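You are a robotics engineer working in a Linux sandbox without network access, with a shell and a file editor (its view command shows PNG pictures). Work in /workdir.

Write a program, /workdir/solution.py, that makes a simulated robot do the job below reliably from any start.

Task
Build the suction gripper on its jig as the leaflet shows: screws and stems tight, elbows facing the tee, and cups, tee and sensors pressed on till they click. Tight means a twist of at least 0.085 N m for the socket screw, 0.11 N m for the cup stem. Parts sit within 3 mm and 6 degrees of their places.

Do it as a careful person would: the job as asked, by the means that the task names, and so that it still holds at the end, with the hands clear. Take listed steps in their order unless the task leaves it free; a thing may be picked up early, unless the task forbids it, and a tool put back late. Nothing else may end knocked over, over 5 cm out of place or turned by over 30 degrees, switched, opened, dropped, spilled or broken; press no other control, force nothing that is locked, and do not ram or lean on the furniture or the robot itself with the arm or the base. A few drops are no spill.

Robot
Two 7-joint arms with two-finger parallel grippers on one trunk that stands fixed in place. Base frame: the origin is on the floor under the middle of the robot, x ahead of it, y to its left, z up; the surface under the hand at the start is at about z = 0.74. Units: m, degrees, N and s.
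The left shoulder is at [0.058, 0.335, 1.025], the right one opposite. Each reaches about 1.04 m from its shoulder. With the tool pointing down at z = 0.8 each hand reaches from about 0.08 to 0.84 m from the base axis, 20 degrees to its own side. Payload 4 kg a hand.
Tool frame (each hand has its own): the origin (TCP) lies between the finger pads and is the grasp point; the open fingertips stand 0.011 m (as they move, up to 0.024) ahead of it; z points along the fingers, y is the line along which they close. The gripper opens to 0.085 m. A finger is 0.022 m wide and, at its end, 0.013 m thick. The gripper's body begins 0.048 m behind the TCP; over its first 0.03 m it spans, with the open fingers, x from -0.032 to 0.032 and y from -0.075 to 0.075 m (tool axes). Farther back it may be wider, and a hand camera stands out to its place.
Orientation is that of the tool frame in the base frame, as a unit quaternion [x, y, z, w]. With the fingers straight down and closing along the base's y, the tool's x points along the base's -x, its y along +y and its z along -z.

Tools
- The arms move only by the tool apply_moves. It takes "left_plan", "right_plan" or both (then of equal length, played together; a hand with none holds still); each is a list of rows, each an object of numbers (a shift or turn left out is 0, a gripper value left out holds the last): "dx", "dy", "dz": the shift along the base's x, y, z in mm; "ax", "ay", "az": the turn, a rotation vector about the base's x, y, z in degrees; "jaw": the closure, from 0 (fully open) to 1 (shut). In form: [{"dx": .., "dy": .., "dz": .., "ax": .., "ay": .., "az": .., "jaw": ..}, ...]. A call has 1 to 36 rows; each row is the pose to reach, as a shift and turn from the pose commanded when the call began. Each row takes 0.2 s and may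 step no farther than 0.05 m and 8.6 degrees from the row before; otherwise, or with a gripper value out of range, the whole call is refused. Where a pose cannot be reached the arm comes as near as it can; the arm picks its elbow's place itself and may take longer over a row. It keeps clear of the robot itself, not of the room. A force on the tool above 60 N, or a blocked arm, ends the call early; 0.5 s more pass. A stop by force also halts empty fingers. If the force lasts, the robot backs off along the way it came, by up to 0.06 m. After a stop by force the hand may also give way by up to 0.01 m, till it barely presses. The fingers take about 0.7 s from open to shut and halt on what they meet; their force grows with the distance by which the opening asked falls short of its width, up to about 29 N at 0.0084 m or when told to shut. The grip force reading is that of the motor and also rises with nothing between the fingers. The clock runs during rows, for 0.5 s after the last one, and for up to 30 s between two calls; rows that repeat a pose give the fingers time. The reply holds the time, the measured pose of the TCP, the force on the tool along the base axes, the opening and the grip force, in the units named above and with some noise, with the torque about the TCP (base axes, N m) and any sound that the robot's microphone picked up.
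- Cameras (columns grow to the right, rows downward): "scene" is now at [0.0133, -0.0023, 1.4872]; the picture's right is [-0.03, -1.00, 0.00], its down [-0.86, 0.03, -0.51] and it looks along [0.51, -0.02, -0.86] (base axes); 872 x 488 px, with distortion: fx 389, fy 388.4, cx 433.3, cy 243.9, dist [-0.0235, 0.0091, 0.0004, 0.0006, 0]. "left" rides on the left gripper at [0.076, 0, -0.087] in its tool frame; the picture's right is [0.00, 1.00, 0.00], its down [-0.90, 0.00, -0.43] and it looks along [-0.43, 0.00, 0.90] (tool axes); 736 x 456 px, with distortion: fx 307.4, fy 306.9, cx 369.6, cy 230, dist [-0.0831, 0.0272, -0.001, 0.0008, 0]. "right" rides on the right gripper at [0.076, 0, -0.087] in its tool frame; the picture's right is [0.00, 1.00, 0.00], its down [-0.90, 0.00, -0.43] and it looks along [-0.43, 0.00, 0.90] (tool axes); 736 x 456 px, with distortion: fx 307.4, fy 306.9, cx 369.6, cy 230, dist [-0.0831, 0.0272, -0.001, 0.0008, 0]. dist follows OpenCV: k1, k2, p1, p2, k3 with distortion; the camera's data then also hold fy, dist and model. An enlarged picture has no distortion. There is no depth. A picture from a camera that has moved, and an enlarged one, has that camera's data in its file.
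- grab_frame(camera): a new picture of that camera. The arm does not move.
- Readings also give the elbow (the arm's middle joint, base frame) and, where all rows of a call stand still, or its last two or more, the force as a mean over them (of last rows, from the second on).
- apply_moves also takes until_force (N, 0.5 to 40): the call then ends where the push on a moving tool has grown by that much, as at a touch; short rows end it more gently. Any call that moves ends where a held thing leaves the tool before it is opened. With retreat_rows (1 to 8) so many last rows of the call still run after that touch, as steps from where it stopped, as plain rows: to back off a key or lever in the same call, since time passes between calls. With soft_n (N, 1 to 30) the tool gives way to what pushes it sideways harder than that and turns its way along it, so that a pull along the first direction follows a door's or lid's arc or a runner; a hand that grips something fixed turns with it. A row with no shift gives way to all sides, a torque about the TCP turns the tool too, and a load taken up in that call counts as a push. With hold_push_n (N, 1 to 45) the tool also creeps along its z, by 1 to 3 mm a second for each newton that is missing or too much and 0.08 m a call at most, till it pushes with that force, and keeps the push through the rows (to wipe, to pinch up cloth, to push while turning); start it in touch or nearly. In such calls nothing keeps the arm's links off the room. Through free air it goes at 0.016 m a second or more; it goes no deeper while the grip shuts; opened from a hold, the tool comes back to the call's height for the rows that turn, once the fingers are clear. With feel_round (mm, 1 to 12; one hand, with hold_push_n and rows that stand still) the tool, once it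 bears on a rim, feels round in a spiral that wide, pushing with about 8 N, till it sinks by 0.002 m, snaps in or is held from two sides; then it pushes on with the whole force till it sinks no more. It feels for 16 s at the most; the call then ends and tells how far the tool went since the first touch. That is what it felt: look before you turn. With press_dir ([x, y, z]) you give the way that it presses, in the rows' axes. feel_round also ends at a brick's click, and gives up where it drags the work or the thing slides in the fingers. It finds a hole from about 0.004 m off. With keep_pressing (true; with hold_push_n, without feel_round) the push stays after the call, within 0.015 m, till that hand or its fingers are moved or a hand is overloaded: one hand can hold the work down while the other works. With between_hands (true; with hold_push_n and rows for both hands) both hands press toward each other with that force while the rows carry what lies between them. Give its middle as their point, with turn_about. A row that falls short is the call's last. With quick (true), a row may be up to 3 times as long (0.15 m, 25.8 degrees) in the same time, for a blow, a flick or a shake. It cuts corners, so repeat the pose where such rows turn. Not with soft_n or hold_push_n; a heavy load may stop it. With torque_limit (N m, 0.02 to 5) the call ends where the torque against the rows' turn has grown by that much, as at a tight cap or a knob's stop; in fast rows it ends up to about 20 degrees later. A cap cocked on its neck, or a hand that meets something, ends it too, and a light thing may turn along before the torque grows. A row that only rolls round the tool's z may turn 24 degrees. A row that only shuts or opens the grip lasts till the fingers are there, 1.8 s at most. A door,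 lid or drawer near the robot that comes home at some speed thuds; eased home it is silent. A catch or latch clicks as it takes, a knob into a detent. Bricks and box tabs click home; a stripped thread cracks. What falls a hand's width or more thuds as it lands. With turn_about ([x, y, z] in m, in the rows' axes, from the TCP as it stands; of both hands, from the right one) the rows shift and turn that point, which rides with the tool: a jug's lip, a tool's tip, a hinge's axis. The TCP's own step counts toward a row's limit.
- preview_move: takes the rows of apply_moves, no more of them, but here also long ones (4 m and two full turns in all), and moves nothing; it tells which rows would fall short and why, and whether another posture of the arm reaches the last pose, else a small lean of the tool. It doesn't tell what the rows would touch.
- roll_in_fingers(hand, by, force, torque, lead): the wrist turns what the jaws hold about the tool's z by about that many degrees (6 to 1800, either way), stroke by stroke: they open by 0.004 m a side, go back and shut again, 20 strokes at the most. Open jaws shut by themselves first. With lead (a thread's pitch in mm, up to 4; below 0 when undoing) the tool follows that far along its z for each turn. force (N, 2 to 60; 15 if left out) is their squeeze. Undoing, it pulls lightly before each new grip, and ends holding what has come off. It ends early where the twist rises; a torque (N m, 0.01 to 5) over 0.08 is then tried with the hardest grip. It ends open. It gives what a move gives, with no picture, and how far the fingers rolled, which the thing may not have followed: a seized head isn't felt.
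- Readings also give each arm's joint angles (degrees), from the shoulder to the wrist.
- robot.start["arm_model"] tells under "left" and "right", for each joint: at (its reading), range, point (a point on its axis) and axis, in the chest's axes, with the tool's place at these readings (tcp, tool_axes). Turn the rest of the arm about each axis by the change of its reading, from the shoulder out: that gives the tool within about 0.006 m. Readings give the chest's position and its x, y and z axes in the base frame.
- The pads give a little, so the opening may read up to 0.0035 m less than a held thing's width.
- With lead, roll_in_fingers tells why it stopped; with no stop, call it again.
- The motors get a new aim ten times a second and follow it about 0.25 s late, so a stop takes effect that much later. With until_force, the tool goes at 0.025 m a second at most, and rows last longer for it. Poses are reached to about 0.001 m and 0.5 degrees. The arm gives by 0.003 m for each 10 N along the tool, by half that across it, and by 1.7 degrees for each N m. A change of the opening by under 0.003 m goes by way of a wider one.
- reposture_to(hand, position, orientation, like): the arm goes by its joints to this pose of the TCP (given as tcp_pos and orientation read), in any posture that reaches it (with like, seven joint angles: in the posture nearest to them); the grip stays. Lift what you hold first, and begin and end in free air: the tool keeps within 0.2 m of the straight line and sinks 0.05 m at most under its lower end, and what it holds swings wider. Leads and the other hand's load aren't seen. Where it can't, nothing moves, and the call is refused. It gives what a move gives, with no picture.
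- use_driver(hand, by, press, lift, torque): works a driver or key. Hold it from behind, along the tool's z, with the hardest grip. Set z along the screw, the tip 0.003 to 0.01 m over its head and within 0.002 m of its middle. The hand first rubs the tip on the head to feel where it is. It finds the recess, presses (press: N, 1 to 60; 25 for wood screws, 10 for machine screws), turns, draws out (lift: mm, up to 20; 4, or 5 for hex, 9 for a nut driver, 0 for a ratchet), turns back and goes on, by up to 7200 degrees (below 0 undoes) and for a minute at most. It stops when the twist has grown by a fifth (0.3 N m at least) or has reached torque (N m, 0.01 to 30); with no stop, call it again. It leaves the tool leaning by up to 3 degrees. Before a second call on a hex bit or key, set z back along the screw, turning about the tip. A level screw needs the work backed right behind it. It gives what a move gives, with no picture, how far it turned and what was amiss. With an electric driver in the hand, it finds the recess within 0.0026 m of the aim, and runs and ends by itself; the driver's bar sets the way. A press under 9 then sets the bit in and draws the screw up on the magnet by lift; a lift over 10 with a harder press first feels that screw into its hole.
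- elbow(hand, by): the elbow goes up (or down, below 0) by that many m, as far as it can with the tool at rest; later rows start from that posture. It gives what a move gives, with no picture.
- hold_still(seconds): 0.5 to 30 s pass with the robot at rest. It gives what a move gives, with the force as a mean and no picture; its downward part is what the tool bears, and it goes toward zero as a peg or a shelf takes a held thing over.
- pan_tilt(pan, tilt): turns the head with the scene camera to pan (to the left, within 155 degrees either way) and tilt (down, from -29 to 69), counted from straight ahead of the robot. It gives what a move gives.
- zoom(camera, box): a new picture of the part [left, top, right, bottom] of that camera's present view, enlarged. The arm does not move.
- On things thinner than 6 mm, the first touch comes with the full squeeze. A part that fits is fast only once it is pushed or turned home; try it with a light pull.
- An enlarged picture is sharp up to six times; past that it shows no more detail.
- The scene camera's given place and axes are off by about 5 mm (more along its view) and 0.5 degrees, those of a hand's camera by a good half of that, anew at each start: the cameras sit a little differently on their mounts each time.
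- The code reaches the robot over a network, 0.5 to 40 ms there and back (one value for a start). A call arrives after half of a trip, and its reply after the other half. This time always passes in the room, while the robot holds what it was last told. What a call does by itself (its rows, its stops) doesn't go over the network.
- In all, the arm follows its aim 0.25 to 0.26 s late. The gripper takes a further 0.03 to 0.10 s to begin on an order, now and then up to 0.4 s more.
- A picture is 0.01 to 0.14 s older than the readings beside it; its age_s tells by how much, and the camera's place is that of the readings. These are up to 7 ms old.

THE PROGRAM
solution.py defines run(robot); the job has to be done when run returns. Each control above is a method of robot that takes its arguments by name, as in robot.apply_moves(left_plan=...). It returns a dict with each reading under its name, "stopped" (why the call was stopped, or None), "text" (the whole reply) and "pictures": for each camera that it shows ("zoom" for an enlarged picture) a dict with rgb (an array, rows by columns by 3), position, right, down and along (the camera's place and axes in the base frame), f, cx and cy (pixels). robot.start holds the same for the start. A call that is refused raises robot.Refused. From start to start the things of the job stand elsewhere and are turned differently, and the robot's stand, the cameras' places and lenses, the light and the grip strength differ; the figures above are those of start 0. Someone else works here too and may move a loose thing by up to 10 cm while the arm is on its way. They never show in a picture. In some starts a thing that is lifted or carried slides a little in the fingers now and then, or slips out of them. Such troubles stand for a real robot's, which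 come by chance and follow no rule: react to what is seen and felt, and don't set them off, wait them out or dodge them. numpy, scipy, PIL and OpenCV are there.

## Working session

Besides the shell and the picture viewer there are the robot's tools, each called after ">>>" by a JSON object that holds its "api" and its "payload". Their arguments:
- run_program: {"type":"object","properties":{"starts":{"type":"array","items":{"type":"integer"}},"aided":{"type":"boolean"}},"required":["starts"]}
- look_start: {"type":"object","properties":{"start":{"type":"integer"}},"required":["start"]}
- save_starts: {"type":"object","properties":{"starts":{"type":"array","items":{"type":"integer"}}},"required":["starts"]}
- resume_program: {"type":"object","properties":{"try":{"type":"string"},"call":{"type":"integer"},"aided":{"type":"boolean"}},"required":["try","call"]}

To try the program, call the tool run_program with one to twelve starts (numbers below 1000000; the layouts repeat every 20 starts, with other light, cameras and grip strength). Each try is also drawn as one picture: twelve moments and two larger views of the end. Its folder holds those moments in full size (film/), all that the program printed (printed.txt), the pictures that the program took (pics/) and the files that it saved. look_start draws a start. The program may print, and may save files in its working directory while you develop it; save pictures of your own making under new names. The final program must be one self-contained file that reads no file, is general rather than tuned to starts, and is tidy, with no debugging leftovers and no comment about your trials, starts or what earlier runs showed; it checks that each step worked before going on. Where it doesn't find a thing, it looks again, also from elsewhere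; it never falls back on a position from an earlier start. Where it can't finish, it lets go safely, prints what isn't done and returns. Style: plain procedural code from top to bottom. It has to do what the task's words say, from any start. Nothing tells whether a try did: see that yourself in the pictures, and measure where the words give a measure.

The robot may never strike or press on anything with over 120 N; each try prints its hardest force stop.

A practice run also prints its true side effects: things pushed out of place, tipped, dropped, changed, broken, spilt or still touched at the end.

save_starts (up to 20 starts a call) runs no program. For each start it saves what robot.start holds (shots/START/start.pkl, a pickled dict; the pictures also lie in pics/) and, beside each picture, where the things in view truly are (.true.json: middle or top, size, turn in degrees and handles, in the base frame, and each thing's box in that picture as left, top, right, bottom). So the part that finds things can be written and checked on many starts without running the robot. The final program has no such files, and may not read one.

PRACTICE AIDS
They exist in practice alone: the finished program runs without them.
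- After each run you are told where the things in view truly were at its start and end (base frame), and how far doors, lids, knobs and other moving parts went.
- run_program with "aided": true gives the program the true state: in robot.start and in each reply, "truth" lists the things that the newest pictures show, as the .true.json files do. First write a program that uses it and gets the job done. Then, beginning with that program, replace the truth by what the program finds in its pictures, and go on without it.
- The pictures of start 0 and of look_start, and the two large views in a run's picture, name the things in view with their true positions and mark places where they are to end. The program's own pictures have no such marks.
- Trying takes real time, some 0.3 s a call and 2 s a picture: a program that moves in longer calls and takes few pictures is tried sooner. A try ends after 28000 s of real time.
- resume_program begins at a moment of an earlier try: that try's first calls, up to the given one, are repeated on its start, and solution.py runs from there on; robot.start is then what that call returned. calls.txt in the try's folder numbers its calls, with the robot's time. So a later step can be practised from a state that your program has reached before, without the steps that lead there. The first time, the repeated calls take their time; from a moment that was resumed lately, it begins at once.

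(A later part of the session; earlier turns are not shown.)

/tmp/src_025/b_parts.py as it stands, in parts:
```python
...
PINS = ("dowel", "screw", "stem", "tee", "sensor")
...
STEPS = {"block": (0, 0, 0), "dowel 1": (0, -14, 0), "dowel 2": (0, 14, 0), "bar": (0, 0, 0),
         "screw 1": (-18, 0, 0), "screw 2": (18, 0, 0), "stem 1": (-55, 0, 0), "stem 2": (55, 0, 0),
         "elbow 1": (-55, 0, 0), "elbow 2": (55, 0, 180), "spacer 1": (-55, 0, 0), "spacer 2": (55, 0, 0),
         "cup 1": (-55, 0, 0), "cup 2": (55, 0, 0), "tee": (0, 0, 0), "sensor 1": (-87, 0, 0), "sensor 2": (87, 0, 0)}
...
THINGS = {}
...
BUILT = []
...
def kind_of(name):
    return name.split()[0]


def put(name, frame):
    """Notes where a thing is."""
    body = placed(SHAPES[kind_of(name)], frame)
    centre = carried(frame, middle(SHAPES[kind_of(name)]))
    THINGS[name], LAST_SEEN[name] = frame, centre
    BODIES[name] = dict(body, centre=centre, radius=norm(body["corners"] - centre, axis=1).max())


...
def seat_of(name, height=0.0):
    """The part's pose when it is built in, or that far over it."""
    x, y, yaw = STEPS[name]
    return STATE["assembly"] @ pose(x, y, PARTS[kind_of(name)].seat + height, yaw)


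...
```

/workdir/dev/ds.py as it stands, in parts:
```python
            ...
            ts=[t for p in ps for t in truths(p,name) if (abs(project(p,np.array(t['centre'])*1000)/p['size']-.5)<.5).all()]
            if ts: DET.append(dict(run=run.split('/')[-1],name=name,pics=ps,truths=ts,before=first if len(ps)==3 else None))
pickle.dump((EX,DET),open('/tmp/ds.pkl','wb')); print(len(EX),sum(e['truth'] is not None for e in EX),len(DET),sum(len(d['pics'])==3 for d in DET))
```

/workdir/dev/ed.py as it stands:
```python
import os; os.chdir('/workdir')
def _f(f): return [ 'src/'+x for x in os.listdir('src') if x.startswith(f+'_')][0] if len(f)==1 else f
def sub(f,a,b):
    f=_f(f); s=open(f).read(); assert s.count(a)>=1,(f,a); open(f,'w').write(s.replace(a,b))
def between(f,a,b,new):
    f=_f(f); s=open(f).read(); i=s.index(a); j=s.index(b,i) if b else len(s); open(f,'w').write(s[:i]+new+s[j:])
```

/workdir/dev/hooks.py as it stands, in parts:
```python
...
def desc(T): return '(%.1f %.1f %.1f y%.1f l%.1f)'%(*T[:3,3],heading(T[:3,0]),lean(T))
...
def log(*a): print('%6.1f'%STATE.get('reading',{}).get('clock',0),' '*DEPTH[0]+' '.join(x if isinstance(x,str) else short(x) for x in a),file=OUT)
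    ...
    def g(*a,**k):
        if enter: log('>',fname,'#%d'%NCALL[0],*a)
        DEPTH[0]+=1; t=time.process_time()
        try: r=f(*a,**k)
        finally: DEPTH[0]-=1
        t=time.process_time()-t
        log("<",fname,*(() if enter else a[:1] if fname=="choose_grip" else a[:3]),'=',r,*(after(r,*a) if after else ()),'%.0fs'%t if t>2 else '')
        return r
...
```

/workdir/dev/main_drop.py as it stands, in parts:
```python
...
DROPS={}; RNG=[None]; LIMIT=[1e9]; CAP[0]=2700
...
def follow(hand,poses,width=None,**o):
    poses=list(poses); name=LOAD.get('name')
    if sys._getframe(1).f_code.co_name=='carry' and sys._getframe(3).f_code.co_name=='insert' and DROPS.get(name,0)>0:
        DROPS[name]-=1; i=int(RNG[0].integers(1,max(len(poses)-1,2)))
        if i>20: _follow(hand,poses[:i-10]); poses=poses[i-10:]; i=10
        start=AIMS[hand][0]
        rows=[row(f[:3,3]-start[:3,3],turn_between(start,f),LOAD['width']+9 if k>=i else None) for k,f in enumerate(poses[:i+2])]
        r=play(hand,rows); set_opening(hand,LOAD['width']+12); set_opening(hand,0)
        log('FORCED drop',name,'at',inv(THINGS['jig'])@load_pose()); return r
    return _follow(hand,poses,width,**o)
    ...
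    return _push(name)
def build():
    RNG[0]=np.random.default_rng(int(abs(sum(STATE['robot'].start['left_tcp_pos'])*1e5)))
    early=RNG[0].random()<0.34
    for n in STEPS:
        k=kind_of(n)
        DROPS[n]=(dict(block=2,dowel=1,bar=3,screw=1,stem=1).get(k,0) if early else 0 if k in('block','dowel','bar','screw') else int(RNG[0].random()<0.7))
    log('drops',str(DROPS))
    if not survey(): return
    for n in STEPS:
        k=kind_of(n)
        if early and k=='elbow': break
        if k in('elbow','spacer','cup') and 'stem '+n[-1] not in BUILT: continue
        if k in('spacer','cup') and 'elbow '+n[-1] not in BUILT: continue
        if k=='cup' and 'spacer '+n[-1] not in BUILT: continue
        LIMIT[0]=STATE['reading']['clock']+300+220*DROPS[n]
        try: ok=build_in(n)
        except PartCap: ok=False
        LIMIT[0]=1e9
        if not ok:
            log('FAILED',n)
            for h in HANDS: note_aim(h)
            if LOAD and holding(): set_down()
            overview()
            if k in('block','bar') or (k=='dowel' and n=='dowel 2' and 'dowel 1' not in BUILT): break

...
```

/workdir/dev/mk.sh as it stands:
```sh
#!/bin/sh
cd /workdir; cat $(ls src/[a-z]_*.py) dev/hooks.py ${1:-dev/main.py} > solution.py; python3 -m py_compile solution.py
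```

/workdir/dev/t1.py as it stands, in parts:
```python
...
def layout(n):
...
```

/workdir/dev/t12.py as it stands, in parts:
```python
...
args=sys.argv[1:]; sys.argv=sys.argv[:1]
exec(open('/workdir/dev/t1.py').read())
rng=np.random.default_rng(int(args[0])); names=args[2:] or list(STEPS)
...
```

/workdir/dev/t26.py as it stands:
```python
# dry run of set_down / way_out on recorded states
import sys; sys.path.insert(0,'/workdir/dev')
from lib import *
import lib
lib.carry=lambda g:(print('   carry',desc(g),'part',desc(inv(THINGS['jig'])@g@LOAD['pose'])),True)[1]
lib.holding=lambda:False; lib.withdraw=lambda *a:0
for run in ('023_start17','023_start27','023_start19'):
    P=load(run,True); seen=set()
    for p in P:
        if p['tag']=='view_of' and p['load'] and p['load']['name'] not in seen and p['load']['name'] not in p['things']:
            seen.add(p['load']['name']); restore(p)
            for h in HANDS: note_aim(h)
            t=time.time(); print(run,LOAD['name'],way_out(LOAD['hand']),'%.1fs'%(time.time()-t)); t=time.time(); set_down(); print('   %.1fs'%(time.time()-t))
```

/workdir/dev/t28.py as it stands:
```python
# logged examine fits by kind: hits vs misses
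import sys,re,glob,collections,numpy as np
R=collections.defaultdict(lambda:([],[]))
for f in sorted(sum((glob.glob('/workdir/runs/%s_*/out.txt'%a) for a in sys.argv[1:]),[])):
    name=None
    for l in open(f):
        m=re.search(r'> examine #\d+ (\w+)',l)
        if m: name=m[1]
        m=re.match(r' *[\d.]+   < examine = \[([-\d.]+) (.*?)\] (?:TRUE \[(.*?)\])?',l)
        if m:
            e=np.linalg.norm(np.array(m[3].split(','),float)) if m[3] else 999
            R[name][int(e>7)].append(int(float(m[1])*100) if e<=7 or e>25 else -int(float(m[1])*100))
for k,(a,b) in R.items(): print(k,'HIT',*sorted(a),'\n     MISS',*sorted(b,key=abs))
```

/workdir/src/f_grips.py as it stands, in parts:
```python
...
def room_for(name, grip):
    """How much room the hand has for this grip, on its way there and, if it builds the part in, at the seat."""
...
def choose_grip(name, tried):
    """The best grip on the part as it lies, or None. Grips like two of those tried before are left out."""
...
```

```bash
cd /workdir; python3 - <<'EOF'
exec(open('dev/ed.py').read())
f='dev/main_drop.py'
sub(f,"i=int(RNG[0].integers(1,max(len(poses)-1,2)))","i=1+int(RNG[0].random()**1.6*max(len(poses)-2,1))")
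sub(f,"early=RNG[0].random()<0.34","early=RNG[0].random()<0.5; TILTED.extend(n for n in STEPS if kind_of(n) in PINS and RNG[0].random()<0.2)")
sub(f,"dict(block=2,dowel=1,bar=3,screw=1,stem=1).get(k,0) if early else 0 if k in('block','dowel','bar','screw') else int(RNG[0].random()<0.7))","dict(block=int(RNG[0].random()<.3),dowel=1,bar=2,screw=1,stem=1).get(k,0) if early else dict(tee=2,sensor=1).get(k,0 if k in('block','dowel','bar','screw') else int(RNG[0].random()<0.3)))")
sub(f,"log('drops',str(DROPS))","log('drops',str(DROPS),'tilted',str(TILTED))")
sub(f,"+300+220*DROPS[n]","+350+300*DROPS[n]")
sub(f,"def build():","""TILTED=[]; _top=holds_from_top
def holds_from_top(name):
    for c,h in _top(name): yield c+1000*(name in TILTED and c<200),h
def build():""")
EOF
cat > /tmp/t33.py <<'EOF'
import sys; sys.argv=sys.argv[:1]
exec(open('/workdir/dev/t1.py').read())
_top=holds_from_top
def holds_from_top(name):
    for c,h in _top(name): yield c+1000*(c<200),h
layout(3)
for name in STEPS:
    if name in THINGS:
        t=time.time(); g=choose_grip(name,[]); print(name,g.use,g.hand,desc(g.pose),'%.1f'%g.width,g.spare,'%.1f'%room_for(name,g),'%.1fs'%(time.time()-t))
    BUILT.append(name); put(name,seat_of(name))
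EOF
OMP_NUM_THREADS=1 python3 /tmp/t33.py; OMP_NUM_THREADS=1 python3 dev/t1.py 0 1 2 4 5 6 7 8 9 10 11; OMP_NUM_THREADS=1 timeout 200 python3 dev/t26.py 2>&1 | head -20
```

```text
block build in right (583.3 -169.5 783.9) yaw -12.0 lean 174.0 44.0 14 4.5 0.2s
dowel 1 build in left (487.4 238.2 783.7) yaw -62.0 lean 174.0 7.8 14 4.5 0.4s
dowel 2 build in left (542.4 236.2 783.7) yaw -62.0 lean 174.0 7.8 14 4.5 0.3s
bar build in left (679.0 35.7 779.3) yaw -89.0 lean 174.0 43.6 14 4.5 0.1s
screw 1 build in left (486.8 292.2 783.7) yaw 58.0 lean 174.0 9.6 14 4.5 0.3s
screw 2 build in left (488.9 350.6 783.7) yaw 118.0 lean 174.0 9.6 14 4.5 0.2s
stem 1 build in left (542.6 294.9 799.2) yaw 103.0 lean 174.0 8.9 14 4.5 0.4s
stem 2 build in left (545.0 343.8 799.2) yaw 88.0 lean 174.0 8.9 14 4.5 0.2s
elbow 1 build in right (506.0 -141.8 765.7) yaw 118.0 lean 174.0 17.7 14 4.4 0.5s
elbow 2 build in left (405.0 73.6 764.9) yaw -144.0 lean 174.0 31.4 14 4.3 0.1s
spacer 1 build in right (677.5 -184.4 765.7) yaw 8.0 lean 174.0 15.8 14 4.4 0.3s
spacer 2 build in right (686.5 -105.6 765.7) yaw 13.0 lean 174.0 15.8 14 4.4 0.2s
cup 1 build in right (456.4 -293.2 767.0) yaw 18.0 lean 174.0 21.5 14 4.5 0.3s
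cup 2 build in right (597.5 6.1 767.0) yaw 2.0 lean 174.0 21.5 14 4.5 0.6s
tee build in left (651.1 246.0 792.2) yaw -92.0 lean 174.0 14.0 14 4.5 0.2s
sensor 1 build in left (595.6 290.6 805.2) yaw -2.0 lean 174.0 11.9 14 4.5 0.5s
sensor 2 build in left (597.6 345.2 805.2) yaw -17.0 lean 174.0 11.9 14 4.5 0.3s
0 (398.7 50.1 740.0) yaw 90.0 lean 0.0 elbow 1:s l w31.4 s7 r2.9 (317.2 34.0 740.0) yaw 118.0 lean 0.0
1 (458.7 -92.7 740.0) yaw 90.3 lean 0.0 
2 (411.0 -4.8 740.0) yaw 90.3 lean 0.0 elbow 1:s r w17.7 s14 r4.5 (382.5 -139.1 740.0) yaw -121.0 lean 0.0
4 (412.8 48.8 740.0) yaw 90.2 lean 0.0 
5 (465.4 -0.4 740.0) yaw 90.4 lean 0.0 
6 (460.0 3.2 740.0) yaw 90.0 lean 0.0 
7 (457.9 9.1 740.0) yaw 90.1 lean 0.0 spacer 2:s r w15.8 s14 r4.1 (472.0 -132.0 740.0) yaw 36.0 lean 0.0
8 (362.4 -49.7 740.0) yaw 89.9 lean 0.0 bar:b l w43.6 s14 r2.6 (469.0 -66.0 756.0) yaw -95.0 lean 0.0
9 (450.8 -54.4 740.0) yaw 89.8 lean 0.0 spacer 2:s r w15.8 s14 r4.2 (462.0 -193.0 740.0) yaw 98.0 lean 0.0
10 (351.9 51.9 740.0) yaw 90.2 lean 0.0 
11 (413.1 -2.0 740.0) yaw 90.6 lean 0.0 elbow 1:b l w31.4 s7 r4.5 (495.5 -75.3 740.0) yaw -77.0 lean 0.0
023_start17 block (array([0, 0, 4]), array([ 0,  0, 14])) 0.1s
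   0.9s
023_start17 dowel 1 (array([0, 0, 4]), array([ 0,  0, 14])) 0.1s
   1.8s
023_start17 dowel 2 (array([0, 0, 4]), array([ 0,  0, 14])) 0.0s
   1.3s
023_start27 block (array([0, 0, 4]), array([ 0,  0, 14])) 0.0s
   0.8s
023_start27 dowel 1 (array([0, 0, 4]), array([ 0,  0, 14])) 0.0s
   1.5s
023_start27 dowel 2 (array([0, 0, 4]), array([ 0,  0, 14])) 0.0s
   1.5s
023_start27 bar (array([0, 0, 4]), array([ 0,  0, 14])) 0.0s
   2.1s
023_start19 block (array([0, 0, 4]), array([ 0,  0, 14])) 0.0s
   0.6s
023_start19 dowel 1 (array([0, 0, 4]), array([ 0,  0, 14])) 0.0s
   1.8s
023_start19 dowel 2 (array([0, 0, 4]), array([ 0,  0, 14])) 0.1s
   2.0s
```

```bash
cd /workdir; dev/mk.sh dev/main_drop.py; rm -rf /tmp/src_026; cp -r src /tmp/src_026
sed -i "s/\[:3\]$/[:6]/; s/before=first if len(ps)==3 else None/before=None/" dev/ds.py; OMP_NUM_THREADS=1 python3 dev/ds.py; ls -la /tmp/ds.pkl
(OMP_NUM_THREADS=1 nohup python3 dev/t18.py 0 3 > /tmp/r0.txt 2>&1 &); (OMP_NUM_THREADS=1 nohup python3 dev/t18.py 1 3 > /tmp/r1.txt 2>&1 &); sleep 1
```

```text
518 399 539 68
-rw-r--r-- 1 agent agent 155929224 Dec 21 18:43 /tmp/ds.pkl
```

>>> {"api": "run_program", "payload": {"starts": [40,41,42,43,44,45,46,47,48,49,50,51], "aided": true}}

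```text
start 40: the program ran to its end; ended at 2700 s after 909 calls; force stops 0; side effects: none; picture: runs/026_start40/film.png
truly, at the start (base frame, m): head block middle [0.432, -0.237, 0.76], turned -149.0 degrees; cross bar middle [0.561, 0.036, 0.76], turned -108.0 degrees; dowel pin middle [0.408, 0.215, 0.757], turned -93.0 degrees; banjo elbow middle [0.314, 0.04, 0.746], turned 118.0 degrees; brass spacer middle [0.313, -0.008, 0.745], turned -120.0 degrees; dowel pin middle [0.463, 0.211, 0.757], turned -93.0 degrees; banjo elbow middle [0.601, -0.137, 0.746], turned -100.0 degrees; brass spacer middle [0.642, 0.105, 0.745], turned 146.0 degrees; socket screw middle [0.414, 0.322, 0.755], turned -93.0 degrees; socket screw middle [0.411, 0.269, 0.755], turned -93.0 degrees; cup stem middle [0.469, 0.319, 0.772], turned -93.0 degrees; cup stem middle [0.466, 0.265, 0.772], turned -93.0 degrees; suction cup middle [0.538, -0.176, 0.749], turned -25.0 degrees; suction cup middle [0.344, -0.277, 0.749], turned 108.0 degrees; plate sensor middle [0.524, 0.316, 0.773], turned -93.0 degrees; plate sensor middle [0.521, 0.262, 0.773], turned -93.0 degrees
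truly, at the end (base frame, m): head block middle [0.41, 0.05, 0.802], turned -89.0 degrees; cross bar middle [0.41, 0.05, 0.826], turned 93.0 degrees; dowel pin middle [0.424, 0.051, 0.822], turned -70.0 degrees; banjo elbow middle [0.314, 0.04, 0.746], turned 118.0 degrees; brass spacer middle [0.313, -0.008, 0.745], turned -120.0 degrees; dowel pin middle [0.396, 0.05, 0.822], turned 68.0 degrees; banjo elbow middle [0.601, -0.137, 0.746], turned -100.0 degrees; brass spacer middle [0.642, 0.105, 0.745], turned 146.0 degrees; socket screw middle [0.41, 0.068, 0.826], turned 53.0 degrees; socket screw middle [0.41, 0.032, 0.826], turned 14.0 degrees; cup stem middle [0.407, 0.105, 0.848], turned -149.0 degrees; cup stem middle [0.608, -0.237, 0.748], turned 154.0 degrees; suction cup middle [0.538, -0.176, 0.749], turned -25.0 degrees; suction cup middle [0.344, -0.277, 0.749], turned 108.0 degrees; plate sensor middle [0.524, 0.316, 0.773], turned -93.0 degrees; plate sensor middle [0.521, 0.262, 0.773], turned -93.0 degrees
STOPPED BY RuntimeError('dev time cap')

start 41: the program ran to its end; ended at 2305 s after 1028 calls; force stops 0; side effects: none; picture: runs/026_start41/film.png
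truly, at the start (base frame, m): head block middle [0.364, -0.306, 0.76], turned 177.0 degrees; cross bar middle [0.62, -0.1, 0.76], turned -90.0 degrees; dowel pin middle [0.425, 0.075, 0.757], turned -86.0 degrees; banjo elbow middle [0.56, -0.138, 0.746], turned -68.0 degrees; brass spacer middle [0.557, -0.042, 0.745], turned -124.0 degrees; dowel pin middle [0.48, 0.078, 0.757], turned -86.0 degrees; banjo elbow middle [0.578, -0.251, 0.746], turned 71.0 degrees; brass spacer middle [0.578, -0.395, 0.745], turned 128.0 degrees; socket screw middle [0.418, 0.182, 0.755], turned -86.0 degrees; socket screw middle [0.421, 0.128, 0.755], turned -86.0 degrees; cup stem middle [0.473, 0.186, 0.772], turned -86.0 degrees; cup stem middle [0.476, 0.132, 0.772], turned -86.0 degrees; suction cup middle [0.467, -0.377, 0.749], turned 115.0 degrees; suction cup middle [0.547, -0.343, 0.749], turned 2.0 degrees; plate sensor middle [0.528, 0.189, 0.773], turned -86.0 degrees; plate sensor middle [0.531, 0.135, 0.773], turned -86.0 degrees
truly, at the end (base frame, m): head block middle [0.46, -0.1, 0.802], turned -90.0 degrees; cross bar middle [0.46, -0.1, 0.826], turned -89.0 degrees; dowel pin middle [0.474, -0.1, 0.822], turned -25.0 degrees; banjo elbow middle [0.46, -0.052, 0.849], turned -89.0 degrees; brass spacer middle [0.461, -0.155, 0.86], turned 162.0 degrees; dowel pin middle [0.446, -0.1, 0.822], turned 44.0 degrees; banjo elbow middle [0.461, -0.148, 0.849], turned 91.0 degrees; brass spacer middle [0.46, -0.045, 0.86], turned -141.0 degrees; socket screw middle [0.46, -0.082, 0.826], turned 57.0 degrees; socket screw middle [0.46, -0.118, 0.826], turned 68.0 degrees; cup stem middle [0.46, -0.045, 0.848], turned -100.0 degrees; cup stem middle [0.461,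 -0.155, 0.848], turned -114.0 degrees; suction cup middle [0.461, -0.155, 0.874], turned -168.0 degrees; suction cup middle [0.653, -0.132, 0.752], turned 53.0 degrees; plate sensor middle [0.459, -0.013, 0.849], turned -92.0 degrees; plate sensor middle [0.461, -0.187, 0.85], turned 26.0 degrees
Not done: cup 2 is not built in

start 42: the program ran to its end; ended at 740 s after 307 calls; force stops 0; side effects: none; picture: runs/026_start42/film.png
truly, at the start (base frame, m): head block middle [0.348, -0.359, 0.76], turned 84.0 degrees; cross bar middle [0.545, -0.048, 0.76], turned -82.0 degrees; banjo elbow middle [0.379, -0.145, 0.746], turned -121.0 degrees; brass spacer middle [0.519, -0.246, 0.745], turned 171.0 degrees; banjo elbow middle [0.489, -0.365, 0.746], turned -58.0 degrees; brass spacer middle [0.288, -0.119, 0.745], turned -4.0 degrees; cup stem middle [0.388, 0.312, 0.772], turned -103.0 degrees; cup stem middle [0.376, 0.26, 0.772], turned -103.0 degrees; suction cup middle [0.616, -0.017, 0.749], turned -74.0 degrees; suction cup middle [0.29, -0.024, 0.749], turned 104.0 degrees; plate sensor middle [0.442, 0.3, 0.773], turned -103.0 degrees; plate sensor middle [0.43, 0.247, 0.773], turned -103.0 degrees; tube tee middle [0.473, 0.196, 0.765], turned -103.0 degrees; t-handle hex key middle [0.501, 0.291, 0.803], turned -103.0 degrees; parts rack middle [0.402, 0.254, 0.765], turned -103.0 degrees; quill jig middle [0.41, 0.0, 0.771], turned -90.0 degrees
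truly, at the end (base frame, m): head block middle [0.41, 0.0, 0.802], turned 88.0 degrees; cross bar middle [0.495, -0.047, 0.744], turned -89.0 degrees; banjo elbow middle [0.379, -0.145, 0.746], turned -121.0 degrees; brass spacer middle [0.519, -0.246, 0.745], turned 171.0 degrees; banjo elbow middle [0.489, -0.365, 0.746], turned -58.0 degrees; brass spacer middle [0.288, -0.119, 0.745], turned -4.0 degrees; cup stem middle [0.388, 0.312, 0.772], turned -103.0 degrees; cup stem middle [0.376, 0.26, 0.772], turned -103.0 degrees; suction cup middle [0.616, -0.017, 0.749], turned -74.0 degrees; suction cup middle [0.29, -0.024, 0.749], turned 104.0 degrees; plate sensor middle [0.442, 0.3, 0.773], turned -103.0 degrees; plate sensor middle [0.43, 0.247, 0.773], turned -103.0 degrees; tube tee middle [0.473, 0.196, 0.765], turned -103.0 degrees; yellow plug middle [0.34, -0.471, 0.746], turned -90.0 degrees; blue plug middle [0.408, -0.471, 0.746], turned -90.0 degrees; t-handle hex key middle [0.501, 0.291, 0.803], turned -103.0 degrees
Not done: bar is not built in; screw 1 is not built in; screw 2 is not built in; stem 1 is not built in; stem 2 is not built in; elbow 1 is not built in; elbow 2 is not built in; spacer 1 is not built in; spacer 2 is not built in; cup 1 is not built in; cup 2 is not built in; tee is not built in; sensor 1 is not built in; sensor 2 is not built in

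start 43: the program ran to its end; ended at 2701 s after 871 calls; force stops 0; side effects: twin sensor0 is still touched; picture: runs/026_start43/film.png
truly, at the start (base frame, m): head block middle [0.581, -0.169, 0.76], turned 168.0 degrees; cross bar middle [0.679, 0.038, 0.76], turned -89.0 degrees; dowel pin middle [0.486, 0.245, 0.757], turned -92.0 degrees; banjo elbow middle [0.504, -0.138, 0.746], turned 118.0 degrees; brass spacer middle [0.68, -0.184, 0.745], turned -97.0 degrees; dowel pin middle [0.541, 0.242, 0.757], turned -92.0 degrees; banjo elbow middle [0.407, 0.075, 0.746], turned 126.0 degrees; brass spacer middle [0.689, -0.105, 0.745], turned -137.0 degrees; socket screw middle [0.49, 0.353, 0.755], turned -92.0 degrees; socket screw middle [0.488, 0.299, 0.755], turned -92.0 degrees; cup stem middle [0.545, 0.35, 0.772], turned -92.0 degrees; cup stem middle [0.543, 0.296, 0.772], turned -92.0 degrees; suction cup middle [0.454, -0.294, 0.749], turned -42.0 degrees; suction cup middle [0.595, 0.006, 0.749], turned -178.0 degrees; plate sensor middle [0.6, 0.348, 0.773], turned -92.0 degrees; plate sensor middle [0.598, 0.294, 0.773], turned -92.0 degrees
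truly, at the end (base frame, m): head block middle [0.51, 0.05, 0.802], turned -89.0 degrees; cross bar middle [0.51, 0.05, 0.826], turned -89.0 degrees; dowel pin middle [0.524, 0.05, 0.822], turned -97.0 degrees; banjo elbow middle [0.504, -0.138, 0.746], turned 118.0 degrees; brass spacer middle [0.509, 0.105, 0.86], turned 2.0 degrees; dowel pin middle [0.496, 0.05, 0.822], turned -36.0 degrees; banjo elbow middle [0.511, 0.099, 0.849], turned -78.0 degrees; brass spacer middle [0.689, -0.105, 0.745], turned -137.0 degrees; socket screw middle [0.51, 0.068, 0.826], turned 5.0 degrees; socket screw middle [0.51, 0.032, 0.826], turned 62.0 degrees; cup stem middle [0.509, 0.105, 0.848], turned -105.0 degrees; cup stem middle [0.542, 0.242, 0.762], turned 93.0 degrees; suction cup middle [0.454, -0.294, 0.749], turned -42.0 degrees; suction cup middle [0.509, 0.105, 0.874], turned -88.0 degrees; plate sensor middle [0.508, 0.135, 0.862], turned 179.0 degrees; plate sensor middle [0.511, -0.037, 0.85], turned 14.0 degrees
STOPPED BY RuntimeError('dev time cap')

start 44: the program ran to its end; ended at 1860 s after 797 calls; force stops 0; side effects: none; picture: runs/026_start44/film.png
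truly, at the start (base frame, m): head block middle [0.463, -0.307, 0.76], turned -147.0 degrees; cross bar middle [0.556, 0.067, 0.76], turned -95.0 degrees; dowel pin middle [0.377, 0.248, 0.757], turned -93.0 degrees; banjo elbow middle [0.3, -0.133, 0.746], turned 6.0 degrees; brass spacer middle [0.32, -0.169, 0.745], turned 117.0 degrees; dowel pin middle [0.432, 0.246, 0.757], turned -93.0 degrees; banjo elbow middle [0.562, -0.149, 0.746], turned -25.0 degrees; brass spacer middle [0.572, -0.066, 0.745], turned -47.0 degrees; socket screw middle [0.382, 0.356, 0.755], turned -93.0 degrees; socket screw middle [0.38, 0.302, 0.755], turned -93.0 degrees; cup stem middle [0.437, 0.354, 0.772], turned -93.0 degrees; cup stem middle [0.435, 0.3, 0.772], turned -93.0 degrees; suction cup middle [0.499, -0.157, 0.749], turned 170.0 degrees; suction cup middle [0.365, -0.139, 0.749], turned 158.0 degrees; plate sensor middle [0.492, 0.351, 0.773], turned -93.0 degrees; plate sensor middle [0.49, 0.297, 0.773], turned -93.0 degrees
truly, at the end (base frame, m): head block middle [0.412, 0.049, 0.802], turned -87.0 degrees; cross bar middle [0.412, 0.049, 0.826], turned -86.0 degrees; dowel pin middle [0.426, 0.05, 0.822], turned -77.0 degrees; banjo elbow middle [0.409, 0.097, 0.849], turned -86.0 degrees; brass spacer middle [0.415, -0.006, 0.86], turned 150.0 degrees; dowel pin middle [0.398, 0.048, 0.822], turned -49.0 degrees; banjo elbow middle [0.414, 0.001, 0.849], turned 94.0 degrees; brass spacer middle [0.408, 0.104, 0.86], turned 18.0 degrees; socket screw middle [0.411, 0.067, 0.826], turned -7.0 degrees; socket screw middle [0.413, 0.031, 0.826], turned 58.0 degrees; cup stem middle [0.408, 0.104, 0.848], turned -107.0 degrees; cup stem middle [0.415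, -0.006, 0.848], turned -107.0 degrees; suction cup middle [0.408, 0.104, 0.874], turned 10.0 degrees; suction cup middle [0.415, -0.006, 0.874], turned -166.0 degrees; plate sensor middle [0.406, 0.135, 0.85], turned 29.0 degrees; plate sensor middle [0.417, -0.037, 0.85], turned -11.0 degrees
The gripper is built.

start 45: the program ran to its end; ended at 1445 s after 593 calls; force stops 0; side effects: none; picture: runs/026_start45/film.png
truly, at the start (base frame, m): head block middle [0.361, -0.024, 0.76], turned -96.0 degrees; cross bar middle [0.599, -0.073, 0.76], turned -97.0 degrees; dowel pin middle [0.426, 0.164, 0.757], turned -89.0 degrees; banjo elbow middle [0.663, 0.131, 0.746], turned 144.0 degrees; brass spacer middle [0.614, 0.107, 0.745], turned -63.0 degrees; dowel pin middle [0.481, 0.164, 0.757], turned -89.0 degrees; banjo elbow middle [0.354, -0.212, 0.746], turned 178.0 degrees; brass spacer middle [0.487, -0.274, 0.745], turned 143.0 degrees; socket screw middle [0.424, 0.271, 0.755], turned -89.0 degrees; socket screw middle [0.425, 0.217, 0.755], turned -89.0 degrees; cup stem middle [0.479, 0.272, 0.772], turned -89.0 degrees; cup stem middle [0.48, 0.218, 0.772], turned -89.0 degrees; suction cup middle [0.634, -0.212, 0.749], turned 55.0 degrees; suction cup middle [0.667, -0.082, 0.749], turned 157.0 degrees; plate sensor middle [0.534, 0.273, 0.773], turned -89.0 degrees; plate sensor middle [0.535, 0.219, 0.773], turned -89.0 degrees
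truly, at the end (base frame, m): head block middle [0.46, 0.0, 0.802], turned -92.0 degrees; cross bar middle [0.46, 0.001, 0.826], turned -91.0 degrees; dowel pin middle [0.474, 0.0, 0.822], turned 37.0 degrees; banjo elbow middle [0.663, 0.131, 0.746], turned 144.0 degrees; brass spacer middle [0.614, 0.107, 0.745], turned -63.0 degrees; dowel pin middle [0.456, 0.061, 0.76], turned -20.0 degrees; banjo elbow middle [0.354, -0.212, 0.746], turned 178.0 degrees; brass spacer middle [0.487, -0.274, 0.745], turned 143.0 degrees; socket screw middle [0.465, 0.231, 0.758], turned -128.0 degrees; socket screw middle [0.46, -0.018, 0.826], turned 70.0 degrees; cup stem middle [0.461, 0.056, 0.848], turned 9.0 degrees; cup stem middle [0.458, -0.054, 0.848], turned -100.0 degrees; suction cup middle [0.634, -0.212, 0.749], turned 55.0 degrees; suction cup middle [0.667, -0.082, 0.749], turned 157.0 degrees; plate sensor middle [0.534, 0.273, 0.773], turned -89.0 degrees; plate sensor middle [0.535, 0.219, 0.773], turned -89.0 degrees
Not done: screw 2 is not built in; elbow 1 is not built in; elbow 2 is not built in; spacer 1 is not built in; spacer 2 is not built in; cup 1 is not built in; cup 2 is not built in; tee is not built in; sensor 1 is not built in; sensor 2 is not built in

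start 46: the program ran to its end; ended at 2379 s after 1053 calls; force stops 0; side effects: none; picture: runs/026_start46/film.png
truly, at the start (base frame, m): head block middle [0.434, -0.308, 0.76], turned -117.0 degrees; cross bar middle [0.588, 0.025, 0.76], turned -88.0 degrees; dowel pin middle [0.387, 0.204, 0.757], turned -81.0 degrees; banjo elbow middle [0.353, 0.035, 0.746], turned -132.0 degrees; brass spacer middle [0.654, 0.131, 0.745], turned 67.0 degrees; dowel pin middle [0.441, 0.213, 0.757], turned -81.0 degrees; banjo elbow middle [0.539, -0.236, 0.746], turned -142.0 degrees; brass spacer middle [0.656, -0.223, 0.745], turned -112.0 degrees; socket screw middle [0.37, 0.311, 0.755], turned -81.0 degrees; socket screw middle [0.378, 0.257, 0.755], turned -81.0 degrees; cup stem middle [0.424, 0.319, 0.772], turned -81.0 degrees; cup stem middle [0.432, 0.266, 0.772], turned -81.0 degrees; suction cup middle [0.524, -0.148, 0.749], turned 53.0 degrees; suction cup middle [0.629, -0.284, 0.749], turned 28.0 degrees; plate sensor middle [0.478, 0.328, 0.773], turned -81.0 degrees; plate sensor middle [0.487, 0.275, 0.773], turned -81.0 degrees
truly, at the end (base frame, m): head block middle [0.46, 0.0, 0.802], turned -88.0 degrees; cross bar middle [0.46, 0.0, 0.826], turned -88.0 degrees; dowel pin middle [0.474, 0.0, 0.822], turned -64.0 degrees; banjo elbow middle [0.353, 0.035, 0.746], turned -132.0 degrees; brass spacer middle [0.654, 0.131, 0.745], turned 67.0 degrees; dowel pin middle [0.446, 0.0, 0.822], turned -122.0 degrees; banjo elbow middle [0.539, -0.236, 0.746], turned -142.0 degrees; brass spacer middle [0.656, -0.223, 0.745], turned -112.0 degrees; socket screw middle [0.459, 0.018, 0.826], turned 64.0 degrees; socket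 screw middle [0.461, -0.018, 0.826], turned -35.0 degrees; cup stem middle [0.43, -0.291, 0.748], turned -138.0 degrees; cup stem middle [0.597, -0.163, 0.748], turned -55.0 degrees; suction cup middle [0.524, -0.148, 0.749], turned 53.0 degrees; suction cup middle [0.629, -0.284, 0.749], turned 28.0 degrees; plate sensor middle [0.478, 0.328, 0.773], turned -81.0 degrees; plate sensor middle [0.487, 0.275, 0.773], turned -81.0 degrees
Not done: stem 1 is not built in; stem 2 is not built in; elbow 1 is not built in; elbow 2 is not built in; spacer 1 is not built in; spacer 2 is not built in; cup 1 is not built in; cup 2 is not built in; tee is not built in; sensor 1 is not built in; sensor 2 is not built in

start 47: the program ran to its end; ended at 2322 s after 990 calls; force stops 0; side effects: none; picture: runs/026_start47/film.png
truly, at the start (base frame, m): head block middle [0.595, -0.13, 0.76], turned -88.0 degrees; cross bar middle [0.619, 0.014, 0.76], turned -88.0 degrees; dowel pin middle [0.383, 0.152, 0.757], turned -86.0 degrees; banjo elbow middle [0.348, -0.195, 0.746], turned 111.0 degrees; brass spacer middle [0.688, -0.187, 0.745], turned -161.0 degrees; dowel pin middle [0.438, 0.156, 0.757], turned -86.0 degrees; banjo elbow middle [0.53, -0.272, 0.746], turned -132.0 degrees; brass spacer middle [0.472, -0.132, 0.745], turned 36.0 degrees; socket screw middle [0.375, 0.259, 0.755], turned -86.0 degrees; socket screw middle [0.379, 0.206, 0.755], turned -86.0 degrees; cup stem middle [0.429, 0.264, 0.772], turned -86.0 degrees; cup stem middle [0.434, 0.21, 0.772], turned -86.0 degrees; suction cup middle [0.479, -0.342, 0.749], turned 49.0 degrees; suction cup middle [0.678, -0.113, 0.749], turned 23.0 degrees; plate sensor middle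 [0.484, 0.268, 0.773], turned -86.0 degrees; plate sensor middle [0.488, 0.214, 0.773], turned -86.0 degrees
truly, at the end (base frame, m): head block middle [0.46, 0.0, 0.802], turned -90.0 degrees; cross bar middle [0.46, 0.0, 0.826], turned -89.0 degrees; dowel pin middle [0.474, 0.0, 0.822], turned -60.0 degrees; banjo elbow middle [0.461, -0.048, 0.849], turned 92.0 degrees; brass spacer middle [0.461, -0.055, 0.86], turned 168.0 degrees; dowel pin middle [0.446, 0.0, 0.822], turned 68.0 degrees; banjo elbow middle [0.459, 0.048, 0.849], turned -88.0 degrees; brass spacer middle [0.459, 0.055, 0.86], turned 95.0 degrees; socket screw middle [0.46, 0.018, 0.826], turned 90.0 degrees; socket screw middle [0.46, -0.018, 0.826], turned 23.0 degrees; cup stem middle [0.459, 0.055, 0.848], turned -84.0 degrees; cup stem middle [0.461, -0.055, 0.848], turned -82.0 degrees; suction cup middle [0.461, -0.055, 0.874], turned 142.0 degrees; suction cup middle [0.459, 0.055, 0.874], turned 99.0 degrees; plate sensor middle [0.458, 0.087, 0.85], turned -99.0 degrees; plate sensor middle [0.462, -0.087, 0.85], turned -62.0 degrees
The gripper is built.

start 48: the program ran to its end; ended at 2452 s after 785 calls; force stops 0; side effects: twin dowel1 on the floor; picture: runs/026_start48/film.png
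truly, at the start (base frame, m): head block middle [0.576, -0.18, 0.76], turned -3.0 degrees; cross bar middle [0.469, -0.066, 0.76], turned -95.0 degrees; dowel pin middle [0.338, 0.107, 0.757], turned -64.0 degrees; banjo elbow middle [0.555, 0.049, 0.746], turned -22.0 degrees; brass spacer middle [0.438, -0.331, 0.745], turned 123.0 degrees; dowel pin middle [0.388, 0.131, 0.757], turned -64.0 degrees; banjo elbow middle [0.239, -0.18, 0.746], turned -138.0 degrees; brass spacer middle [0.328, -0.275, 0.745], turned 112.0 degrees; socket screw middle [0.291, 0.204, 0.755], turned -64.0 degrees; socket screw middle [0.315, 0.156, 0.755], turned -64.0 degrees; cup stem middle [0.34, 0.228, 0.772], turned -64.0 degrees; cup stem middle [0.364, 0.18, 0.772], turned -64.0 degrees; suction cup middle [0.413, -0.29, 0.749], turned 114.0 degrees; suction cup middle [0.353, -0.216, 0.749], turned 134.0 degrees; plate sensor middle [0.39, 0.252, 0.773], turned -64.0 degrees; plate sensor middle [0.413, 0.204, 0.773], turned -64.0 degrees
truly, at the end (base frame, m): head block middle [0.36, -0.05, 0.802], turned 89.0 degrees; cross bar middle [0.36, -0.05, 0.826], turned -92.0 degrees; dowel pin middle [0.374, -0.05, 0.822], turned -17.0 degrees; banjo elbow middle [0.555, 0.049, 0.746], turned -22.0 degrees; brass spacer middle [0.438, -0.331, 0.745], turned 123.0 degrees; dowel pin middle [0.867, -0.289, 0.004], turned 12.0 degrees; banjo elbow middle [0.239, -0.18, 0.746], turned -138.0 degrees; brass spacer middle [0.328, -0.275, 0.745], turned 112.0 degrees; socket screw middle [0.36, -0.032, 0.826], turned 136.0 degrees; socket screw middle [0.36, -0.068, 0.826], turned 110.0 degrees; cup stem middle [0.361, 0.005, 0.848], turned 44.0 degrees; cup stem middle [0.358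, -0.105, 0.848], turned -98.0 degrees; suction cup middle [0.413, -0.29, 0.749], turned 114.0 degrees; suction cup middle [0.353, -0.216, 0.749], turned 134.0 degrees; plate sensor middle [0.39, 0.252, 0.773], turned -64.0 degrees; plate sensor middle [0.413, 0.204, 0.773], turned -64.0 degrees
Not done: dowel 2 is not built in; elbow 1 is not built in; elbow 2 is not built in; spacer 1 is not built in; spacer 2 is not built in; cup 1 is not built in; cup 2 is not built in; tee is not built in; sensor 1 is not built in; sensor 2 is not built in

start 49: the program ran to its end; ended at 2709 s after 845 calls; force stops 0; side effects: none; picture: runs/026_start49/film.png
truly, at the start (base frame, m): head block middle [0.66, -0.372, 0.76], turned -130.0 degrees; cross bar middle [0.628, -0.037, 0.76], turned -86.0 degrees; dowel pin middle [0.361, 0.124, 0.757], turned -92.0 degrees; banjo elbow middle [0.65, 0.112, 0.746], turned 48.0 degrees; brass spacer middle [0.675, -0.297, 0.745], turned 33.0 degrees; dowel pin middle [0.416, 0.122, 0.757], turned -92.0 degrees; banjo elbow middle [0.574, -0.203, 0.746], turned 40.0 degrees; brass spacer middle [0.462, -0.193, 0.745], turned 98.0 degrees; socket screw middle [0.365, 0.232, 0.755], turned -92.0 degrees; socket screw middle [0.363, 0.178, 0.755], turned -92.0 degrees; cup stem middle [0.42, 0.23, 0.772], turned -92.0 degrees; cup stem middle [0.418, 0.176, 0.772], turned -92.0 degrees; suction cup middle [0.345, -0.23, 0.749], turned 128.0 degrees; suction cup middle [0.401, -0.265, 0.749], turned -110.0 degrees; plate sensor middle [0.475, 0.229, 0.773], turned -92.0 degrees; plate sensor middle [0.473, 0.175, 0.773], turned -92.0 degrees
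truly, at the end (base frame, m): head block middle [0.46, -0.05, 0.802], turned -89.0 degrees; cross bar middle [0.46, -0.05, 0.826], turned -88.0 degrees; dowel pin middle [0.474, -0.05, 0.822], turned -62.0 degrees; banjo elbow middle [0.462, -0.098, 0.849], turned 90.0 degrees; brass spacer middle [0.458, 0.006, 0.86], turned -74.0 degrees; dowel pin middle [0.446, -0.05, 0.822], turned -50.0 degrees; banjo elbow middle [0.459, -0.002, 0.849], turned -88.0 degrees; brass spacer middle [0.462, -0.105, 0.86], turned 172.0 degrees; socket screw middle [0.46, -0.032, 0.826], turned 66.0 degrees; socket screw middle [0.46, -0.068, 0.826], turned -161.0 degrees; cup stem middle [0.458, 0.005, 0.848], turned -103.0 degrees; cup stem middle [0.462, -0.105, 0.848], turned -100.0 degrees; suction cup middle [0.462, -0.105, 0.874], turned 159.0 degrees; suction cup middle [0.458, 0.005, 0.874], turned -48.0 degrees; plate sensor middle [0.475, 0.221, 0.775], turned -98.0 degrees; plate sensor middle [0.462, -0.137, 0.85], turned -3.0 degrees
STOPPED BY RuntimeError('dev time cap')

start 50: the program ran to its end; ended at 2700 s after 860 calls; force stops 0; side effects: none; picture: runs/026_start50/film.png
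truly, at the start (base frame, m): head block middle [0.446, -0.097, 0.76], turned 161.0 degrees; cross bar middle [0.523, 0.05, 0.76], turned -93.0 degrees; dowel pin middle [0.353, 0.21, 0.757], turned -72.0 degrees; banjo elbow middle [0.392, -0.293, 0.746], turned 108.0 degrees; brass spacer middle [0.332, -0.143, 0.745], turned 9.0 degrees; dowel pin middle [0.406, 0.226, 0.757], turned -72.0 degrees; banjo elbow middle [0.533, -0.098, 0.746], turned -109.0 degrees; brass spacer middle [0.281, -0.127, 0.745], turned 2.0 degrees; socket screw middle [0.32, 0.313, 0.755], turned -72.0 degrees; socket screw middle [0.337, 0.261, 0.755], turned -72.0 degrees; cup stem middle [0.373, 0.329, 0.772], turned -72.0 degrees; cup stem middle [0.389, 0.278, 0.772], turned -72.0 degrees; suction cup middle [0.452, -0.006, 0.749], turned 56.0 degrees; suction cup middle [0.385, -0.171, 0.749], turned 116.0 degrees; plate sensor middle [0.425, 0.346, 0.773], turned -72.0 degrees; plate sensor middle [0.442, 0.294, 0.773], turned -72.0 degrees
truly, at the end (base frame, m): head block middle [0.36, 0.05, 0.802], turned 88.0 degrees; cross bar middle [0.36, 0.051, 0.826], turned 90.0 degrees; dowel pin middle [0.374, 0.05, 0.822], turned -52.0 degrees; banjo elbow middle [0.392, -0.293, 0.746], turned 108.0 degrees; brass spacer middle [0.332, -0.143, 0.745], turned 9.0 degrees; dowel pin middle [0.346, 0.051, 0.822], turned 160.0 degrees; banjo elbow middle [0.533, -0.098, 0.746], turned -109.0 degrees; brass spacer middle [0.281, -0.127, 0.745], turned 2.0 degrees; socket screw middle [0.36, 0.032, 0.826], turned -160.0 degrees; cup stem middle [0.36, 0.106, 0.851], turned -24.0 degrees; cup stem middle [0.431, -0.026, 0.748], turned 165.0 degrees; suction cup middle [0.448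, 0.075, 0.749], turned 60.0 degrees; suction cup middle [0.385, -0.171, 0.749], turned 116.0 degrees; plate sensor middle [0.425, 0.346, 0.773], turned -72.0 degrees; plate sensor middle [0.442, 0.294, 0.773], turned -72.0 degrees; tube tee middle [0.505, 0.273, 0.765], turned -72.0 degrees
STOPPED BY RuntimeError('dev time cap')

start 51: the program ran to its end; ended at 2701 s after 859 calls; force stops 0; side effects: none; picture: runs/026_start51/film.png
truly, at the start (base frame, m): head block middle [0.345, -0.264, 0.76], turned 135.0 degrees; cross bar middle [0.578, 0.007, 0.76], turned -84.0 degrees; dowel pin middle [0.331, 0.158, 0.757], turned -87.0 degrees; banjo elbow middle [0.497, -0.082, 0.746], turned -76.0 degrees; brass spacer middle [0.53, -0.129, 0.745], turned 176.0 degrees; dowel pin middle [0.386, 0.161, 0.757], turned -87.0 degrees; banjo elbow middle [0.292, -0.071, 0.746], turned -22.0 degrees; brass spacer middle [0.505, -0.188, 0.745], turned -39.0 degrees; socket screw middle [0.326, 0.266, 0.755], turned -87.0 degrees; socket screw middle [0.328, 0.212, 0.755], turned -87.0 degrees; cup stem middle [0.381, 0.269, 0.772], turned -87.0 degrees; cup stem middle [0.383, 0.215, 0.772], turned -87.0 degrees; suction cup middle [0.302, -0.179, 0.749], turned -161.0 degrees; suction cup middle [0.542, -0.309, 0.749], turned -76.0 degrees; plate sensor middle [0.436, 0.271, 0.773], turned -87.0 degrees; plate sensor middle [0.438, 0.217, 0.773], turned -87.0 degrees
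truly, at the end (base frame, m): head block middle [0.41, 0.0, 0.802], turned 89.0 degrees; cross bar middle [0.41, 0.0, 0.826], turned -91.0 degrees; dowel pin middle [0.424, 0.0, 0.822], turned -42.0 degrees; banjo elbow middle [0.41, -0.048, 0.849], turned 89.0 degrees; brass spacer middle [0.411, 0.055, 0.86], turned -126.0 degrees; dowel pin middle [0.396, 0.0, 0.822], turned 25.0 degrees; banjo elbow middle [0.411, 0.048, 0.849], turned -90.0 degrees; brass spacer middle [0.409, -0.055, 0.86], turned 20.0 degrees; socket screw middle [0.41, 0.018, 0.826], turned 62.0 degrees; socket screw middle [0.41, -0.018, 0.826], turned 66.0 degrees; cup stem middle [0.411, 0.055, 0.848], turned 156.0 degrees; cup stem middle [0.409, -0.055, 0.848], turned -83.0 degrees; suction cup middle [0.409, -0.055, 0.874], turned 9.0 degrees; suction cup middle [0.411, 0.055, 0.874], turned -2.0 degrees; plate sensor middle [0.436, 0.272, 0.773], turned -88.0 degrees; plate sensor middle [0.409, -0.088, 0.85], turned 30.0 degrees
STOPPED BY RuntimeError('dev time cap')
```

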